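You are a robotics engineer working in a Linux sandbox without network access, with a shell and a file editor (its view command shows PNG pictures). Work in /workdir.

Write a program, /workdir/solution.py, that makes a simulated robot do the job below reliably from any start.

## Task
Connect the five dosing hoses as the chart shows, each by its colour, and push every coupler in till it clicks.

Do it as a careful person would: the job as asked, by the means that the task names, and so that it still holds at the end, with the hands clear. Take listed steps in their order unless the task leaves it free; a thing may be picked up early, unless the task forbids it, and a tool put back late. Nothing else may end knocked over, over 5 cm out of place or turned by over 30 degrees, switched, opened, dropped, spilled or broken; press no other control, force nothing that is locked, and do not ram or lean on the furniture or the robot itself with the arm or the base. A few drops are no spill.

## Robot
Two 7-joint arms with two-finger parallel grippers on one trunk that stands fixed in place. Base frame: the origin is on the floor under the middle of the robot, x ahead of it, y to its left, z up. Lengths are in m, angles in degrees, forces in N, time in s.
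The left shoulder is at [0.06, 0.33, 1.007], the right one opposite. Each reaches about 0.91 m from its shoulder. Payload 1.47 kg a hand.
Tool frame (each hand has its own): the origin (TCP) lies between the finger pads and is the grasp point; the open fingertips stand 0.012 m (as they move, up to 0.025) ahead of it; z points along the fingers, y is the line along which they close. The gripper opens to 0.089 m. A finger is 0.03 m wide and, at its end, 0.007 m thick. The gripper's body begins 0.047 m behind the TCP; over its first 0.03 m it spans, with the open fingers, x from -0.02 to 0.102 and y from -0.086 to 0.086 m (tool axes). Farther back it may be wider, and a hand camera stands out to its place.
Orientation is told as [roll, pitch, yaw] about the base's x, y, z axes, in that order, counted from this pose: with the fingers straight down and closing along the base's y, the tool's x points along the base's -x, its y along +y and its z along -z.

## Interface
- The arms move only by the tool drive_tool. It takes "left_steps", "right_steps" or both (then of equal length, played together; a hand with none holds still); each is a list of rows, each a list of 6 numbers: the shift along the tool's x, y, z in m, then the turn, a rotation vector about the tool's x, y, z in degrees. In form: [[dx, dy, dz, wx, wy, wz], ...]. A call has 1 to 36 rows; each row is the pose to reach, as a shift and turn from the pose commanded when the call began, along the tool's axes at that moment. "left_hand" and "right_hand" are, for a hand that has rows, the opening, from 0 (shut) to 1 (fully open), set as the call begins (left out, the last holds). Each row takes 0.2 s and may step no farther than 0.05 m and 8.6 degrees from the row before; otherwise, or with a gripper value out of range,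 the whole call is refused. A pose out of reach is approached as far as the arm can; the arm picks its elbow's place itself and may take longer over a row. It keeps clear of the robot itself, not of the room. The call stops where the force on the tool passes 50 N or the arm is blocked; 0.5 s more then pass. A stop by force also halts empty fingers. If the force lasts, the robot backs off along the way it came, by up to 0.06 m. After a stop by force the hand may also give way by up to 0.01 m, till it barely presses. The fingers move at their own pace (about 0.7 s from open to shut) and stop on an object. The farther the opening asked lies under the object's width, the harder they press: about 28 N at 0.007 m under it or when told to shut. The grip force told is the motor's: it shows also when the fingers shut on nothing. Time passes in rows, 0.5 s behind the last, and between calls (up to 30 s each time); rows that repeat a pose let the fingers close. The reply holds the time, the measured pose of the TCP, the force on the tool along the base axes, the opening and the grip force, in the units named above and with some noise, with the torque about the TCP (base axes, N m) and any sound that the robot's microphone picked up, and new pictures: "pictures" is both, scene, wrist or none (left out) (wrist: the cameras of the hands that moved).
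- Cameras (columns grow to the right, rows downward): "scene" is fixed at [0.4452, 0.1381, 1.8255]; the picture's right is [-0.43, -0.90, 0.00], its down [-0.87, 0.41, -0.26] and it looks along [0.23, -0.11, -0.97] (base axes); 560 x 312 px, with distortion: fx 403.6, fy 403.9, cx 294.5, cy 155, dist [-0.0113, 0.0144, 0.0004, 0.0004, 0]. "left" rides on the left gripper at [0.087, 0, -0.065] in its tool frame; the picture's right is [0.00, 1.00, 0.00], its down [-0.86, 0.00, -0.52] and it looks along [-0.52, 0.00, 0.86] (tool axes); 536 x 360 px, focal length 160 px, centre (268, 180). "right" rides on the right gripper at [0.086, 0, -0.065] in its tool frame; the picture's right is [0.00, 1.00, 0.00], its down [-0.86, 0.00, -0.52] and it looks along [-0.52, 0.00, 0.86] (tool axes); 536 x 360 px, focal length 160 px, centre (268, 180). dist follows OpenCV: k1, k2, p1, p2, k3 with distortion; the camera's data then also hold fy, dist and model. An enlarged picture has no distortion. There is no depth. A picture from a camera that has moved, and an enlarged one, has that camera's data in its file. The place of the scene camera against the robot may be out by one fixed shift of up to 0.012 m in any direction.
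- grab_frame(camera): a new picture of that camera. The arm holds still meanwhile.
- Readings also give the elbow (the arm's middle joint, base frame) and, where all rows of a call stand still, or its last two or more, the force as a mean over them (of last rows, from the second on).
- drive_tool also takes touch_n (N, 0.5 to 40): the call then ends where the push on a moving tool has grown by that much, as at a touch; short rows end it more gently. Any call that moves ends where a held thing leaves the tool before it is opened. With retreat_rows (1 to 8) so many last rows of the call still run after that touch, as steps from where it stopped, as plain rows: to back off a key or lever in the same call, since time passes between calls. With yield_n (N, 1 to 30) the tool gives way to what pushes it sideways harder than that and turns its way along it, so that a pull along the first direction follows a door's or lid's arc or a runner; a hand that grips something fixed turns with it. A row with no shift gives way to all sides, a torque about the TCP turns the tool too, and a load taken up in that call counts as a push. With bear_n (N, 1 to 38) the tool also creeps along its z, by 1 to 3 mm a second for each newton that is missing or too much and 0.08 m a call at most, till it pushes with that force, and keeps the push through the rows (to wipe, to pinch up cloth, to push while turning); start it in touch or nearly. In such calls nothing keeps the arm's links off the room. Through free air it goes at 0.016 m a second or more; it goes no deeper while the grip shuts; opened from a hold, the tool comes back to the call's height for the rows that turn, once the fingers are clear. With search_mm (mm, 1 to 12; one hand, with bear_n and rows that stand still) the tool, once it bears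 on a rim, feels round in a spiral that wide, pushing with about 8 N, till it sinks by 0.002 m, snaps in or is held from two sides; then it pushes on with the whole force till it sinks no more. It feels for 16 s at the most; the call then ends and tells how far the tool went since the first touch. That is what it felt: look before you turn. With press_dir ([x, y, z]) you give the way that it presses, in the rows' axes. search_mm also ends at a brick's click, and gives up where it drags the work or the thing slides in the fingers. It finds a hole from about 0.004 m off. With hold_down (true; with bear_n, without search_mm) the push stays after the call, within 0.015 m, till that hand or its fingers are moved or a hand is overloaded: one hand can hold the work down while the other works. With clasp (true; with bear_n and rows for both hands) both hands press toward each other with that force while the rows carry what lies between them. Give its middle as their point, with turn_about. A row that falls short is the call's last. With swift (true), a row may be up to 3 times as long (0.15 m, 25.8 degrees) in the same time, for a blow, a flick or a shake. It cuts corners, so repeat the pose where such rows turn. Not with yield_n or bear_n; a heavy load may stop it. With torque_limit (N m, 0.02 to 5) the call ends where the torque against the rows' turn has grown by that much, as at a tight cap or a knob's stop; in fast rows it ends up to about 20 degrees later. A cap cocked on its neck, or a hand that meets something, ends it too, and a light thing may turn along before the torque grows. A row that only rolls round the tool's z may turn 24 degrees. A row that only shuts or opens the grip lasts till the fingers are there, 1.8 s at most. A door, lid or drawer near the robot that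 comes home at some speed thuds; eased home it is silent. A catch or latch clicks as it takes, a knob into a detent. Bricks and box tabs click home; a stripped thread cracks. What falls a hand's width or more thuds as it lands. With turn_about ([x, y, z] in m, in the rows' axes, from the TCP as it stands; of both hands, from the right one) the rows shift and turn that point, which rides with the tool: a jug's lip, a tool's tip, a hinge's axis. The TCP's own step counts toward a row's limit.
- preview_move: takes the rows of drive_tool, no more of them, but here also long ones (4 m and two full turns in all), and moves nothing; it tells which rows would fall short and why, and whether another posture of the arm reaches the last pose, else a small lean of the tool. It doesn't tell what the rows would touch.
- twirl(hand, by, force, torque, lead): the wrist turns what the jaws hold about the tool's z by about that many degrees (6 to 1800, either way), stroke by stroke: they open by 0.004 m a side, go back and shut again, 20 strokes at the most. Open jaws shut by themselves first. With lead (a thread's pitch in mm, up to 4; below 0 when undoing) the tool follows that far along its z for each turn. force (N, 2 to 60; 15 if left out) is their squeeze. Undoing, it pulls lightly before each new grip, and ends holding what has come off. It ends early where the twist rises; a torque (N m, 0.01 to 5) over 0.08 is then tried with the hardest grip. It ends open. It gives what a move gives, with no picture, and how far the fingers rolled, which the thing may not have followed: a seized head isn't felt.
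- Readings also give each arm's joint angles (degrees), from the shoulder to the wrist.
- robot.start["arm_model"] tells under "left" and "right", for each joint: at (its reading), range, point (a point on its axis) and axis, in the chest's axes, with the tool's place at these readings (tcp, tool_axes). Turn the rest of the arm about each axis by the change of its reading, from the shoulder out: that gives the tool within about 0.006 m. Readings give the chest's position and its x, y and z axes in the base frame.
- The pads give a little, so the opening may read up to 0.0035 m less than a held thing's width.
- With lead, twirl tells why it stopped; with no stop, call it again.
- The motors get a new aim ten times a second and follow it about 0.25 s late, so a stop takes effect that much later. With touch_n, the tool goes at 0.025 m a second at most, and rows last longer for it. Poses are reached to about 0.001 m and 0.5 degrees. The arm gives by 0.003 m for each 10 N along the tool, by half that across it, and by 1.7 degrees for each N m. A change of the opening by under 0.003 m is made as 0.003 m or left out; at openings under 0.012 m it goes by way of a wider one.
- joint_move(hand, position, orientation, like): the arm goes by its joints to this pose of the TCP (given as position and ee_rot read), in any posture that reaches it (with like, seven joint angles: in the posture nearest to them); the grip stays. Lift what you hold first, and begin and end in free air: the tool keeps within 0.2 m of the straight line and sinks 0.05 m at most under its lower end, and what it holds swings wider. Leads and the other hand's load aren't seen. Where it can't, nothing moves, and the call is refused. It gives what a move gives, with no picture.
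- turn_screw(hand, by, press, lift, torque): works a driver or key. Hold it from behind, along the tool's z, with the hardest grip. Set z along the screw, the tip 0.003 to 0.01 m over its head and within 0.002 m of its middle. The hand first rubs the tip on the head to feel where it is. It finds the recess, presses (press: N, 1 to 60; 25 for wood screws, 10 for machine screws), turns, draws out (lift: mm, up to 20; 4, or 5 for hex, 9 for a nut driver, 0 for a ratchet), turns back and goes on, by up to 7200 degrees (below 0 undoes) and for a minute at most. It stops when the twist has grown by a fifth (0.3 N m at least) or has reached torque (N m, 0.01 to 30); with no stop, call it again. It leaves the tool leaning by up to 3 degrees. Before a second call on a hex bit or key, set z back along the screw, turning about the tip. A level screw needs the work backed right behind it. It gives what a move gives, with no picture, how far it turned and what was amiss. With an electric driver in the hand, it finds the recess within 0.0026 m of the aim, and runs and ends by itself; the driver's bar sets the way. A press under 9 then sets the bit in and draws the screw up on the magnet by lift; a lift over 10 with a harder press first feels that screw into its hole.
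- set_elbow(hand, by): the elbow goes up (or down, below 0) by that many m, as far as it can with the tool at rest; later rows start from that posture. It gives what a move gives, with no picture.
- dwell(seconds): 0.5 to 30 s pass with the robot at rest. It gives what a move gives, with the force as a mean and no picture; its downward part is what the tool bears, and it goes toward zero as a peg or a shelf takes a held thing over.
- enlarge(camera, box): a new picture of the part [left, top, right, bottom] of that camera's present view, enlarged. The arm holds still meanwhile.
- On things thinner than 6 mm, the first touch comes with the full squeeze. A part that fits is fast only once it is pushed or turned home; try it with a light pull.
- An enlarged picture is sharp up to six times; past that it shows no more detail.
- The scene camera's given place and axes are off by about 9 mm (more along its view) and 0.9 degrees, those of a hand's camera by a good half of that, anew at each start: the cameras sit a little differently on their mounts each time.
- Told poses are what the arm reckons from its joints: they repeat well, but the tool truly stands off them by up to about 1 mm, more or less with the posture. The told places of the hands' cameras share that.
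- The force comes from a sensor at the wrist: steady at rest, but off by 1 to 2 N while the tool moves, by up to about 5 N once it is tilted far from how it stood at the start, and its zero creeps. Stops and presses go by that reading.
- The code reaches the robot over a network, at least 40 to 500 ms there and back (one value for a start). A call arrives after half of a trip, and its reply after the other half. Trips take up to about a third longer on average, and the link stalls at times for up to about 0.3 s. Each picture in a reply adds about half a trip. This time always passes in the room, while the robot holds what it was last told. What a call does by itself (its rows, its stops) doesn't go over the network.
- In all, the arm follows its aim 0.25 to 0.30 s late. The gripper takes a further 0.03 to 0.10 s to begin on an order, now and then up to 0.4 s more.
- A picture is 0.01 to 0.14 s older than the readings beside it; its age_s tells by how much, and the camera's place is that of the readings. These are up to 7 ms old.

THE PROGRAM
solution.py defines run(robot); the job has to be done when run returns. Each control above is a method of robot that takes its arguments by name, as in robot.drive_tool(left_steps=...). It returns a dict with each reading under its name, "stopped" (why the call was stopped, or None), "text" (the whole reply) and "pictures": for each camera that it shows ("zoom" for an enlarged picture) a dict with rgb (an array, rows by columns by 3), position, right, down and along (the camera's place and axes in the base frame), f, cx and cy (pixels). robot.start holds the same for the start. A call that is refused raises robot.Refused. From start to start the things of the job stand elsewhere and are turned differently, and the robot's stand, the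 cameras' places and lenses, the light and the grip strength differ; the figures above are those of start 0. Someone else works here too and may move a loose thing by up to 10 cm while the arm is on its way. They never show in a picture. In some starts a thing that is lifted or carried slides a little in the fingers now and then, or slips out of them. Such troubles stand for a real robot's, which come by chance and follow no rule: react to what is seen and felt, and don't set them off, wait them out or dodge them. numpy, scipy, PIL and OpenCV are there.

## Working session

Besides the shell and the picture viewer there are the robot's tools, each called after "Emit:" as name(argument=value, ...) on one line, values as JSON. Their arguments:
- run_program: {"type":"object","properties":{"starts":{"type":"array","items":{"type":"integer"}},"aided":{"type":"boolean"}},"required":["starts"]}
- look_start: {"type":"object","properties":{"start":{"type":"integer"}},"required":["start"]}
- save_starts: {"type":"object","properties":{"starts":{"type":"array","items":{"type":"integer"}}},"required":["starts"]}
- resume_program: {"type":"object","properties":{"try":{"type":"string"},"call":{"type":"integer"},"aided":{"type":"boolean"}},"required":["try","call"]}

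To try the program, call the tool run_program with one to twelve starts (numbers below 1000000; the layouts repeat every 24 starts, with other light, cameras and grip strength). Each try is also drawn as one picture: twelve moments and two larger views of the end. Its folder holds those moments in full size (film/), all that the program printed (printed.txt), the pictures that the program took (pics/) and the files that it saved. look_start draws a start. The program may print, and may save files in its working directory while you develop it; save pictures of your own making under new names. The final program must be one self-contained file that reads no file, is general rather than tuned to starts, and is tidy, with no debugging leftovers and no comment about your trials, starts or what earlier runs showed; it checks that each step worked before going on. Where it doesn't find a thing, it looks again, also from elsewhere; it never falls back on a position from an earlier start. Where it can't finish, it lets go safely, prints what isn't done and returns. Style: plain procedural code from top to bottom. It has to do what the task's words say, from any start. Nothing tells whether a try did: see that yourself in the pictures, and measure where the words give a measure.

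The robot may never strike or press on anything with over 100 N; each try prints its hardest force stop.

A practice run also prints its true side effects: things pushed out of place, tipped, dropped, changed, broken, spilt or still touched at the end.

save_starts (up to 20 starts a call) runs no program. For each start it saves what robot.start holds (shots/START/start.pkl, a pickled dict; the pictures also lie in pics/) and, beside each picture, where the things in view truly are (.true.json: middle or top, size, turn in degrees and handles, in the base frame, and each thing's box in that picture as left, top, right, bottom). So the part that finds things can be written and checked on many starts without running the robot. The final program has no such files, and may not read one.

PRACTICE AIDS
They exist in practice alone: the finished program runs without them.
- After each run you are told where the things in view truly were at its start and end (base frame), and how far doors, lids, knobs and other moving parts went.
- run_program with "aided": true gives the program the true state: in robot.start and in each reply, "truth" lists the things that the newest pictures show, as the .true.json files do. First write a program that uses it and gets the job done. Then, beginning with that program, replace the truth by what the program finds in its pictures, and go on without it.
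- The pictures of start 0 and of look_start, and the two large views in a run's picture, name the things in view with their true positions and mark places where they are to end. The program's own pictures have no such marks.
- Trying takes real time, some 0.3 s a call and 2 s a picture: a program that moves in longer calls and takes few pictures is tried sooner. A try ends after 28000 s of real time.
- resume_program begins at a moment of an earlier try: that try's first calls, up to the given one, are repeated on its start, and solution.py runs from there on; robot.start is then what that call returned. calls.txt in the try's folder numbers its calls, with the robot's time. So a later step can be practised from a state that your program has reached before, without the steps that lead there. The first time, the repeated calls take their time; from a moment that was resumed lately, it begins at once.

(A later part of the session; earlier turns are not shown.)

```bash
cd /workdir && sed -n 1,520p solution.py
```

```text
"""Connects the five dosing hoses as the chart shows and pushes every coupler home."""
from functools import lru_cache

import cv2
import numpy as np
from scipy import ndimage
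from scipy.optimize import least_squares
from scipy.spatial.transform import Rotation as Rot

X, Y, Z = np.eye(3)
SIDE = {'left': 1, 'right': -1}
TOOL_DOWN = np.diag([-1.0, 1.0, -1.0])
HUES = {'yellow': (41, 72), 'blue': (211, 236), 'red': (-18, 11), 'purple': (252, 292), 'green': (115, 162)}

# A coupler, along its axis from its middle toward the nose: hose, ferrule, coloured hexagon, nose.
FERRULE_END, BODY_BACK, BODY_FRONT, NOSE_END = -0.027, -0.019, 0.013, 0.027
FLAT_RADIUS, CORNER_RADIUS = 0.008, 0.00924
HEXAGON = [(BODY_BACK, 0.0055), (-0.0149, CORNER_RADIUS), (0.0115, CORNER_RADIUS), (BODY_FRONT, 0.0078)]
ROUND_RIMS = [(FERRULE_END, 0.003), (FERRULE_END, 0.0042), (BODY_BACK, 0.0048), (BODY_FRONT, 0.0036), (0.0261, 0.0031)]
PROFILE = np.array(ROUND_RIMS[:3] + HEXAGON + ROUND_RIMS[3:4] + [(0.025, 0.0036), (NOSE_END, 0.002), (NOSE_END, 0)])

# The fixed sockets from left to right (pump, injector block, water point), measured from the foot of the
# water point, and the solid parts of the dosing station as boxes in the same measure.
FIXED_SOCKETS = np.array([[-0.004, y, 0.0703] for y in (0.541, 0.469, 0.381, 0.309)]
                         + [[0.0, y, 0.0453] for y in (0.193, 0.140, 0.087)] + [[0.0, 0.0, 0.0703]])
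TABLE = np.array([[-0.2, -0.07, -0.08], [0.45, 0.925, 0.0]])
LAYING_RANGE = TABLE[:, 1] + [0.04, -0.07]
FIXTURES = np.array([
    [[-0.040, 0.265, 0.0], [0.106, 0.585, 0.070]],    # pump
    [[0.035, 0.305, 0.0], [0.106, 0.545, 0.095]],     # its rotors
    [[-0.035, 0.060, 0.0], [0.025, 0.220, 0.045]],    # injector block
    [[0.025, 0.085, 0.0], [0.090, 0.195, 0.035]],     # its pipes
    [[-0.017, -0.012, 0.0], [0.017, 0.012, 0.070]],   # water point
    [[-0.012, -0.017, 0.0], [0.012, 0.017, 0.070]],
    [[0.130, -0.070, 0.0], [0.450, 0.600, 0.400]],    # room for the chart's stand
    [[-0.250, 0.930, -0.5], [0.450, 1.500, 0.190]],   # the machine beside the table
])
CAN_HUES = [(41, 72), (190, 214)]   # the yellow can has socket 0, the blue can socket 1
CAN_HEIGHT = 0.156
CAN_BOXES = np.array([
    [[-0.034, -0.058, -0.156], [0.125, 0.058, -0.020]],   # a can, measured from its socket
    [[-0.024, -0.024, -0.030], [0.024, 0.024, 0.000]],    # its cap
    [[0.030, -0.025, -0.030], [0.125, 0.025, 0.012]],     # its handle
])
PLUGGED_BOX = np.array([[-0.009, -0.009, 0.0], [0.009, 0.009, 0.055]])

# Places to look from: back, aside and up from the point looked at, and the pitch of the tool.
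LOW_VIEWS = (0.19, -0.06, 0.03, 45), (0.17, 0.06, 0.06, 35)
FRONT_VIEWS = (0.17, -0.07, 0.10, 26), (0.11, 0.07, 0.16, 22)
TOP_VIEWS = (0.13, -0.07, 0.16, 22), (0.02, 0.04, 0.22, 20)
BOW_VIEWS = (0.2, 0.08, 0.06, 76), (0.16, -0.08, 0.18, 48), (0.07, 0.05, 0.26, 28)

FINGER_END = 0.025
PICK_GAP, RELEASE_GAP, FULL_GAP = 0.023, 0.03, 0.089
GRIP_OFFSET = 0.009   # the middle of a held coupler lies this far ahead of the middle of the pads
ANY_LEAN = {lean: abs(lean) / 30 for lean in range(-30, 41, 10)}   # leans of the fingers, and what each costs

# What is known so far: the robot's latest readings, the cameras' offsets, sockets, hoses.
S = {}


# ---------------------------------------------------------------- geometry

def unit(v):
    v = np.asarray(v, float)
    return v / np.linalg.norm(v, axis=-1, keepdims=True)


def lattice(xs, ys, zs):
    return np.reshape(np.meshgrid(xs, ys, zs), (3, -1)).T


def turn(axis, degrees):
    return Rot.from_rotvec(np.multiply.outer(np.radians(degrees), axis)).as_matrix()


def angle_between(a, b):
    return np.degrees(np.arccos(np.clip(np.sum(unit(a) * unit(b), -1), -1, 1)))


def tool_frame(roll, pitch, yaw):
    return Rot.from_euler('xyz', [roll, pitch, yaw], degrees=True).as_matrix() @ TOOL_DOWN


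def grip_frame(axis, side, lean):
    """Tool axes for a coupler with this axis, taken from that side, the fingers leaning to its nose."""
    side = unit(side - np.dot(side, axis) * axis)
    cos, sin = np.cos(np.radians(lean)), np.sin(np.radians(lean))
    x, z = -axis * cos - side * sin, axis * sin - side * cos
    return np.column_stack([x, np.cross(z, x), z])


def holding_frame(held, axis, ahead):
    """Tool axes that give a held coupler this axis, with the fingers pointing about that way."""
    def triad(first, second):
        second = unit(second - np.dot(second, first) * first)
        return np.column_stack([first, second, np.cross(first, second)])
    return triad(axis, ahead) @ triad(held['axis'], Z).T


def between(start, end, share):
    """The pose that share of the way from one pose to another."""
    swing = Rot.from_matrix(start[1].T @ end[1]).as_rotvec()
    return start[0] + share * (end[0] - start[0]), start[1] @ Rot.from_rotvec(share * swing).as_matrix()


def swing_between(a, b):
    return np.degrees(Rot.from_matrix(a.T @ b).magnitude())


# ---------------------------------------------------------------- the arms

def forward(hand, joints):
    """TCP places, tool axes, joint points and joint axes for rows of joint angles."""
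    model = S['arm_model'][hand]
    change = np.radians(np.atleast_2d(joints) - model['at'])
    rot, shift = np.tile(np.eye(3), (len(change), 1, 1)), np.tile(S['chest'], (len(change), 1))
    points, axes = [], []
    for point, axis, angle in zip(np.array(model['point']), unit(model['axis']), change.T[:, :, None, None]):
        points.append(rot @ point + shift)
        axes.append(rot @ axis)
        skew = np.cross(np.eye(3), axis)
        rot = rot @ (np.eye(3) + np.sin(angle) * skew + (1 - np.cos(angle)) * skew @ skew)
        shift = points[-1] - rot @ point
    return rot @ model['tcp'] + shift, rot @ np.transpose(model['tool_axes']), np.stack(points, 1), np.stack(axes, 1)


def joint_limits(hand):
    low, high = np.transpose(S['arm_model'][hand]['range']) + [[4], [-4]]
    return np.maximum(low, [-120, -90, -80, 25, -85, -180, -180]), np.minimum(high, [120, 110, 80, 168, 85, 180, 180])


def inverse(hand, places, frames):
    """Joint angles (elbow up, forearm little rolled) for tool poses, and their strain: inf where out of reach."""
    places, frames = np.reshape(places, (-1, 3)), np.reshape(frames, (-1, 3, 3))
    count = len(places)
    places, frames = np.tile(places, (2, 1)), np.tile(frames, (2, 1, 1))
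    joints = np.repeat([[0.0, 20, 0, 100, 0, 55, 0], [0.0, 30, 0, 115, 0, -35, 0]], count, 0)
    low, high = joint_limits(hand)
    for left in np.linspace(1, 0, 40):
        place, frame, points, axes = forward(hand, joints)
        miss = np.hstack([places - place, 0.3 * Rot.from_matrix(frames @ frame.transpose(0, 2, 1)).as_rotvec()])
        slope = np.concatenate([np.cross(axes, place[:, None] - points), 0.3 * axes], 2)
        pull = (np.array([0, 0, 1, 0, 0.6, 0, 0]) * (0.08 * left ** 3 + 1e-4)) ** 2
        push = np.einsum('nij,nj->ni', slope, miss) - pull * np.radians(joints)
        slope[((joints <= low) & (push < 0)) | ((joints >= high) & (push > 0))] = 0
        push = np.einsum('nij,nj->ni', slope, miss) - pull * np.radians(joints)
        stiffness = slope @ slope.transpose(0, 2, 1) + np.diag(pull + 1e-4 * (left + 0.02))
        step = np.degrees(np.linalg.solve(stiffness, push[..., None])[..., 0])
        joints = np.clip(joints + step / np.maximum(1, np.abs(step).max(1, keepdims=True) / 25), low, high)
    strain = (joints[:, 2] / 60) ** 2 + (joints[:, 4] / 80) ** 2
    strain += (np.clip(1 - np.minimum(joints - low, high - joints) / 15, 0, 1) ** 2).sum(1)
    strain[np.linalg.norm(miss, axis=1) > 0.001] = np.inf
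    best = strain.reshape(2, count).argmin(0) * count + np.arange(count)
    return joints[best], strain[best]


def note(reply):
    """Keeps the latest readings, and whether a coupler has been heard to click in and not to pop out again."""
    S['now'].update(reply)
    heard = ' '.join(line for line in reply['text'].split('\n') if line.startswith('heard'))
    S['clicked'] = (S['clicked'] or 'snap' in heard or 'click' in heard) and 'pop' not in heard
    return reply


def tool_pose(hand):
    return np.array(S['now'][hand + '_position'], float), tool_frame(*S['now'][hand + '_ee_rot'])


@lru_cache
def hand_spheres(gap):
    """Spheres (x, y, z, radius) in the tool frame along the edges of fingers, linkage, body and camera."""
    half = gap / 2
    finger = [[0.015, half, FINGER_END, 0], [0.015, half + 0.007, FINGER_END, 0], [0.015, half + 0.007, 0.016, 0],
              [0.015, half + 0.013, 0.014, 0], [0.015, half + 0.016, -0.022, 0.001],
              [0.019, 0.053 + 0.86 * min(half, 0.03), -0.045, 0.002], [0.022, 0.052, -0.065, 0.004],
              [0.04, 0.052, -0.15, 0.006]]
    edges = [np.multiply(finger, [x, y, 1, 1]) for x in (-1, 0, 1) for y in (-1, 1)]
    edges += [[[x, -0.052, -0.048, 0.003], [x, 0.052, -0.048, 0.003]] for x in (-0.022, 0.022)]
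    edges += [[[-0.057, y, -0.086, 0.005], [-0.057, y, -0.122, 0.005]] for y in (-0.03, 0, 0.03)]
    edges += [[[0.04, 0, -0.1, 0.012], [0.094, 0, -0.083, 0.024]], [[0, 0, -0.16, 0.052], [0, 0, -0.27, 0.052]]]
    spheres = []
    for edge in edges:
        for a, b in zip(np.array(edge[:-1]), np.array(edge[1:])):
            spheres += list(np.linspace(a, b, 2 + int(np.linalg.norm(b - a) / (0.012 + 3 * a[3]))))
    return np.unique(np.round(spheres, 5), axis=0)


def fixture_boxes():
    boxes = list(S['foot'] + FIXTURES)
    for socket in S['sockets'][:2]:
        boxes += list(socket + CAN_BOXES) if np.isfinite(socket).all() else []
    return boxes


def box_distance(points, boxes):
    """How far points lie from the nearest box; below zero inside one."""
    nearest = np.full(np.shape(points)[:-1], np.inf)
    for low, high in boxes:
        out = np.maximum(low - points, points - high)
        nearest = np.minimum(nearest, np.linalg.norm(np.maximum(out, 0), axis=-1) + np.minimum(out.max(-1), 0))
    return nearest


def clearance(points, radii):
    """For each row of spheres, the room to the table and the room to the things on it."""
    things = fixture_boxes() + [S['sockets'][i] + PLUGGED_BOX for i in S['plugged']]
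    return ((box_distance(points, [S['foot'] + TABLE]) - radii).min(-1), (box_distance(points, things) - radii).min(-1))


def hand_clearance(places, frames, gap, held=None):
    spheres = hand_spheres(gap)
    if held:
        spheres = np.vstack([spheres, [*held['centre'] + (NOSE_END - 0.004) * held['axis'], 0.004]])
    points = np.reshape(places, (-1, 1, 3)) + spheres[:, :3] @ np.reshape(frames, (-1, 3, 3)).transpose(0, 2, 1)
    return clearance(points, spheres[:, 3])


def headroom(places, frames):
    """How high the open hand stands over the table behind its fingers, where it could sweep loose hoses along."""
    spheres = hand_spheres(RELEASE_GAP)
    spheres = spheres[spheres[:, 2] < -0.015]
    return (places[:, 2:] + frames[:, 2] @ spheres[:, :3].T - spheres[:, 3]).min(1) - S['foot'][2]


def forearm_clearance(hand, joints):
    points, axes = forward(hand, joints)[2:]
    wrist = points[:, 5:6] + axes[:, 5:6] * [[-0.03], [0.03]]
    return np.min(clearance(np.hstack([wrist, np.linspace(points[:, 5], points[:, 3], 5, axis=1)]), 0.052), 0)


def arm_clearance(hand, joints, gap):
    if 'foot' not in S:
        return np.ones(len(joints))
    places, frames = forward(hand, joints)[:2]
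    return np.min([*hand_clearance(places, frames, gap, S['held'].get(hand)), forearm_clearance(hand, joints)], 0)


def glide(hand, place, frame=None, gap=None, stride=0.04, **options):
    """A straight move of the tool; returns the reply."""
    start, axes = tool_pose(hand)
    swing = np.zeros(3) if frame is None else Rot.from_matrix(axes.T @ frame).as_rotvec(degrees=True)
    step = np.r_[axes.T @ (place - start), swing]
    count = int(min(35, 1 + max(np.linalg.norm(step[:3]) / stride, np.linalg.norm(swing) / 7)))
    rows = [(step * (i + 1) / count).tolist() for i in range(count)]
    if gap is not None:
        options[hand + '_hand'] = gap / FULL_GAP
    options[hand + '_steps'] = rows if 'touch_n' in options else rows + rows[-1:]
    reply = note(S['robot'].drive_tool(**options))
    if reply['stopped'] and 'touch_n' not in options:
        raise RuntimeError('the %s hand met something: %s' % (hand, reply['stopped']))
    return reply


def set_gap(hand, gap):
    note(S['robot'].drive_tool(**{hand + '_steps': [[0.0] * 6] * 2, hand + '_hand': gap / FULL_GAP}))
    return S['now'][hand + '_finger_gap']


def shifted(hand, joints, place):
    """The posture with the TCP moved to a place by shoulder and elbow alone."""
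    joints, free = np.array(joints, float), [0, 1, 3]
    for _ in range(8):
        (now,), _, (points,), (axes,) = forward(hand, joints)
        slope = np.cross(axes, now - points)[free]
        joints[free] += np.degrees(np.linalg.solve(slope @ slope.T + 1e-3 * np.eye(3), slope @ (place - now)))
    return np.clip(joints, *joint_limits(hand))


def hop(hand, goal, pose=None, stray=0.12, splits=3):
    """Goes to a posture, in as many hops as it takes to stay clear and near the straight line.

    The wrist is bent far back by a straight move, since a move by the joints may swing the elbow round for that."""
    gap = S['now'][hand + '_finger_gap']
    path = np.linspace(S['now'][hand + '_joint angles'], goal, 15)
    places, frames = forward(hand, path)[:2]
    bow = np.linalg.norm(places[:, None] - np.linspace(places[0], places[-1], 60), axis=2).min(1).max()
    level = places[:, 2].min() > min(places[0, 2], places[-1, 2]) - min(0.03, stray / 2)
    room = arm_clearance(hand, path, gap)
    clear = bow < stray and level and room.min() > min(0.025, room[0] - 0.004, room[-1] - 0.004)
    bent, straight = goal[5] < -55, path[0, 5] < -15 and bow < 0.02
    if (clear and (straight or not bent)) or not splits:
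        if room.min() < min(0.001, room[0] - 0.003, room[-1] - 0.003):
            raise RuntimeError('no clear way for the %s arm' % hand)
        place, frame = pose or (places[-1], frames[-1])
        if bent and straight:
            return glide(hand, place, frame, stride=0.015)
        angles = Rot.from_matrix(frame @ TOOL_DOWN).as_euler('xyz', degrees=True)
        try:
            reply = note(S['robot'].joint_move(hand=hand, position=place.tolist(), orientation=angles.tolist(),
                                               like=goal.tolist()))
        except S['robot'].Refused:
            if not splits:
                return glide(hand, place, frame)
        else:
            if reply['stopped']:
                raise RuntimeError('the %s arm met something: %s' % (hand, reply['stopped']))
            return reply
    halfway = (places[0] + places[-1]) / 2
    middles = [shifted(hand, path[7], halfway + k * np.array([-0.006, 0, 0.012])) for k in range(8)]
    rooms = np.minimum(arm_clearance(hand, middles, gap), min(0.04, max(room[0], room[-1])))
    hop(hand, middles[rooms.argmax()], None, stray, splits - 1)
    return hop(hand, goal, pose, stray, splits - 1)


def travel(hand, place, frame, stray=0.12):
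    (goal,), (strain,) = inverse(hand, place, frame)
    if not np.isfinite(strain):
        raise RuntimeError('the %s arm does not reach %s' % (hand, np.round(place, 2)))
    hop(hand, goal, (np.array(place, float), frame), stray)


def facing(hand, place, pitch):
    """Tool axes that point straight away from the shoulder, raised by an angle from straight down, camera on top."""
    away = place - S['chest'] - S['arm_model'][hand]['point'][0]
    return tool_frame(0, pitch, 180 + np.degrees(np.arctan2(away[1], away[0])))


def park(hand):
    """Draws a hand back to its own side; where that way is barred, it rises first."""
    place = np.array([0.38, SIDE[hand] * 0.52, 1.06])
    try:
        if np.linalg.norm(tool_pose(hand)[0] - place) > 0.02:
            travel(hand, place, facing(hand, place, 15))
    except RuntimeError:
        glide(hand, tool_pose(hand)[0] + [-0.03, 0, 0.12])
        travel(hand, place, facing(hand, place, 15))


def use(hand):
    """Gets the other arm out of this one's way."""
    park('left' if hand == 'right' else 'right')


# ---------------------------------------------------------------- pictures

def project(picture, points):
    offset = np.asarray(points, float) - picture['position']
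    depth = np.maximum(offset @ picture['along'], 1e-3)
    return np.stack([picture['cx'] - 0.5 + picture['f'] * (offset @ picture['right']) / depth,
                     picture['cy'] - 0.5 + picture['f'] * (offset @ picture['down']) / depth], -1)


def rays(picture, pixels):
    """Directions through pixels, each one metre deep along the view."""
    slopes = (np.asarray(pixels, float) + 0.5 - [picture['cx'], picture['cy']]) / picture['f']
    return picture['along'] + slopes[..., :1] * picture['right'] + slopes[..., 1:] * picture['down']


def on_level(picture, pixels, height):
    ray = rays(picture, pixels)
    return picture['position'] + ray * (height - picture['position'][2]) / np.minimum(ray[..., 2:], -1e-3)


def sample(image, pixels):
    """Values of an image at pixels, zero outside of it."""
    return ndimage.map_coordinates(image, [pixels[..., 1], pixels[..., 0]], order=1, output=np.float32)


def in_view(picture, point, margin=5):
    size = np.array(picture['rgb'].shape[1::-1])
    return bool(np.all(np.abs(project(picture, point) - size / 2) < size / 2 - margin))


def remounted(picture, offset):
    """The picture with its camera shifted and turned on its mount."""
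    axes = np.column_stack([picture['right'], picture['down'], picture['along']])
    right, down, along = (axes @ Rot.from_rotvec(offset[3:]).as_matrix()).T
    return dict(picture, position=picture['position'] + axes @ offset[:3], right=right, down=down, along=along)


def rejointed(picture, offsets):
    """The picture with each joint of its arm turned by a small angle."""
    points, axes = picture['joints']
    rot = Rot.from_rotvec(offsets @ axes).as_matrix()
    return dict(picture, position=picture['position'] + offsets @ np.cross(axes, picture['position'] - points),
                **{key: rot @ picture[key] for key in ('right', 'down', 'along')})


def colour_cast(rgb):
    pixels = rgb[::4, ::4].reshape(-1, 3).astype(np.float32) + 1
    greys = pixels[(pixels.max(1) > 110) & (pixels.max(1) < 246) & (pixels.min(1) > 0.75 * pixels.max(1))]
    return np.median(greys / greys.mean(1, keepdims=True), 0) if len(greys) > 100 else np.ones(3, np.float32)


def wide_picture(hand, corrected=True):
    picture = dict(S['robot'].grab_frame(camera=hand)['pictures'][hand], hand=hand)
    S['cast'][hand] = picture['cast'] = colour_cast(picture['rgb'])
    S['lens'][hand] = picture, tool_pose(hand)
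    picture['joints'] = [part[0] for part in forward(hand, S['now'][hand + '_joint angles'])[2:]]
    return remounted(picture, S['mount'][hand]) if corrected else picture


def close_picture(hand, point, zoom):
    """An enlarged picture around a point in the room."""
    last, (old_place, old_frame) = S['lens'][hand]
    place, frame = tool_pose(hand)
    column, row = project(remounted(last, S['mount'][hand]), old_place + old_frame @ frame.T @ (point - place))
    height, width = last['rgb'].shape[:2]
    left = int(np.clip(column - width / zoom / 2, 0, width - width / zoom))
    top = int(np.clip(row - height / zoom / 2, 0, height - height / zoom))
    reply = S['robot'].enlarge(camera=hand, box=[left, top, left + int(width / zoom), top + int(height / zoom)])
    return remounted(dict(reply['pictures']['zoom'], hand=hand, cast=S['cast'][hand]), S['mount'][hand])


def colour_mask(picture, hues):
    if 'hsv' not in picture:
        balanced = cv2.GaussianBlur(picture['rgb'] / (255 * picture['cast']), (0, 0), 0.6).astype(np.float32)
        picture['hsv'] = cv2.cvtColor(balanced, cv2.COLOR_RGB2HSV)
    hue, saturation, value = np.moveaxis(picture['hsv'], 2, 0)
    return ((hue - hues[0]) % 360 < hues[1] - hues[0]) & (saturation > 0.29) & (saturation * value > 0.05)


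def patch(picture, point, size=200, grain=0.0005):
    """The picture redrawn as if its camera looked straight at a point, with a fixed size of pixel there."""
    along = unit(point - picture['position'])
    right = unit(np.cross(picture['down'], along))
    view = dict(position=picture['position'], along=along, right=right, down=np.cross(along, right), cx=size / 2,
                cy=size / 2, f=np.linalg.norm(point - picture['position']) / grain, grain=grain, cast=picture['cast'])
    pixels = project(picture, view['position'] + rays(view, np.moveaxis(np.mgrid[:size, :size][::-1], 0, 2)))
    return dict(view, rgb=cv2.remap(picture['rgb'], pixels.astype(np.float32), None, cv2.INTER_CUBIC))


# ---------------------------------------------------------------- sockets

def socket_pixels(picture, height, low, high):
    """Pixels and scores of small dark or glinting discs on a level, between two corners on it."""
    xs, ys = np.meshgrid(np.arange(low[0], high[0], 0.001), np.arange(low[1], high[1], 0.001), indexing='ij')
    pixels = project(picture, np.stack([xs, ys, np.full_like(xs, height)], -1)).astype(np.float32)
    grey = cv2.remap(picture['rgb'], pixels, None, cv2.INTER_CUBIC).max(2).astype(np.float32)
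    core, soft = cv2.GaussianBlur(grey, (0, 0), 1.4), cv2.GaussianBlur(grey, (0, 0), 0.8)
    ring = np.stack([np.roll(soft, np.round(7 * np.array([np.cos(t), np.sin(t)])).astype(int), (0, 1))
                     for t in np.arange(12) * np.pi / 6])
    darkest, usual, brightest = ring.min(0), np.median(ring, 0), ring.max(0)
    contrast = np.maximum(darkest - core, core - brightest) - 0.3 * (brightest - darkest)
    score = contrast / (np.maximum(usual, core) + 25)
    peaks = (score == ndimage.maximum_filter(score, 9)) & (score > 0.12)
    di, dj = np.mgrid[-6:7, -6:7]
    found = []
    for i, j in np.argwhere(peaks[8:-8, 8:-8]) + 8:
        share = (grey[i - 6:i + 7, j - 6:j + 7] - usual[i, j]) / (core[i, j] - usual[i, j])
        weight = np.clip(share - 0.35, 0, 0.5) * (di ** 2 + dj ** 2 <= 36) + 1e-9
        shift = 0.001 * np.array([(weight * di).sum(), (weight * dj).sum()]) / weight.sum()
        spot = np.array([xs[i, j] + shift[0], ys[i, j] + shift[1], height])
        if angle_between(picture['position'] - spot, Z) < 60:
            found.append([*project(picture, spot), score[i, j]])
    return np.reshape(found, (-1, 3))


def likely_foot(pictures, spots):
    """The place of the water point's foot that most of the spots in the pictures vote for, or None."""
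    best = (0, None)
    for height in np.arange(0.70, 0.785, 0.01):
        feet = np.vstack([on_level(picture, pixels, height + socket[2]) - socket
                          for picture, pixels in zip(pictures, spots) for socket in FIXED_SOCKETS])
        votes = [np.exp(-np.sum((feet - foot) ** 2, 1) / 0.009 ** 2).sum() for foot in feet]
        if votes and max(votes) > best[0]:
            best = max(votes), feet[np.argmax(votes)]
    return best[1]


def fit_station(pictures, spots, foot, mounts):
    """Moves the row of sockets, the cameras on their mounts and the joints till the sockets fall on spots."""
    def unpack(values):
        mounts, offsets = {'left': values[4:10], 'right': values[17:23]}, {'left': values[10:17], 'right': values[23:]}
        views = [rejointed(remounted(view, mounts[view['hand']]), offsets[view['hand']]) for view in pictures]
        return values[:3] + FIXED_SOCKETS @ turn(Z, np.degrees(values[3])).T, mounts, views

    def misses(values):
        sockets, _, views = unpack(values)
        seen = np.ravel([(project(views[k], sockets[i]) - pixel) / 0.3 for k, i, pixel in sights])
        return np.r_[np.sign(seen) * np.sqrt(2 * np.hypot(1, seen) - 2), values[3:] / spread]

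    spread = np.r_[0.005, np.tile([0.005, 0.005, 0.008] + [0.007] * 3 + [0.001] * 7, 2)]
    values = np.r_[foot, 0, mounts['left'], np.zeros(7), mounts['right'], np.zeros(7)]
    for tolerance in (0.016, 0.008, 0.004, 0.002):
        sockets, _, views = unpack(values)
        sights = []
        for k, i in np.ndindex(len(views), len(sockets)):
            gaps = np.linalg.norm(on_level(views[k], spots[k], sockets[i, 2]) - sockets[i], axis=1)
            if len(gaps) and gaps.min() < tolerance:
                sights.append((k, i, spots[k][gaps.argmin()]))
        result = least_squares(misses, values, x_scale=0.001, ftol=1e-4, max_nfev=30)
        values = result.x
    sockets, mounts, _ = unpack(values)
    return dict(foot=values[:3], sockets=sockets, mounts=mounts, sights=sights, merit=4 * len(sights) - result.cost,
                plausible=np.abs(values[3:] / spread).max() < 4)


def locate_station(pictures):
    """Finds the row of fixed sockets in uncorrected pictures, and with it how the last one's camera sits."""
    spots = [socket_pixels(picture, 0.8, (0.6, -0.7), (0.9, 0.45))[:, :2] for picture in pictures]
    hand, fits = pictures[-1]['hand'], []
    for shift in (0.0, -0.012, 0.012):
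        mounts = dict(S['mount'], **{hand: np.r_[0, 0, shift, 0, 0, 0]})
        foot = likely_foot([remounted(picture, mounts[picture['hand']]) for picture in pictures], spots)
        if foot is None:
            return False
        fits.append(fit_station(pictures, spots, foot, mounts))
    best = max(fits, key=lambda fit: fit['merit'])
    seen_by = np.bincount([k for k, _, _ in best['sights']], minlength=len(pictures))
    good_views = sum(picture['hand'] == hand and count >= 2 for picture, count in zip(pictures, seen_by))
    if not best['plausible'] or len({i for _, i, _ in best['sights']}) < 7 or good_views < 3:
        return False
    S['foot'], S['sockets'][2:], S['mount'] = best['foot'], best['sockets'], best['mounts']
    return True


def can_socket(picture, index):
    """The socket in the white cap of a can, or None."""
    height, foot = S['foot'][2] + CAN_HEIGHT, S['foot']
    paint = colour_mask(picture, CAN_HUES[index]).astype(np.float32)
    white = (picture['hsv'][..., 1] < 0.22).astype(np.float32) * (picture['hsv'][..., 2] > 0.35)
    circle = turn(Z, np.arange(0, 360, 15.0)) @ X
    best = (0.0, None)
    for *pixel, score in socket_pixels(picture, height, foot[:2] + [-0.2, 0.45], foot[:2] + [0.25, 1.0]):
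        spot = on_level(picture, pixel, height)
        cap = sample(white, project(picture, spot + 0.015 * circle)).mean()
        can = sample(paint, project(picture, spot + 0.036 * circle - 0.022 * Z)).mean()
        if cap > 0.8 and can > 0.4 and score > best[0]:
```

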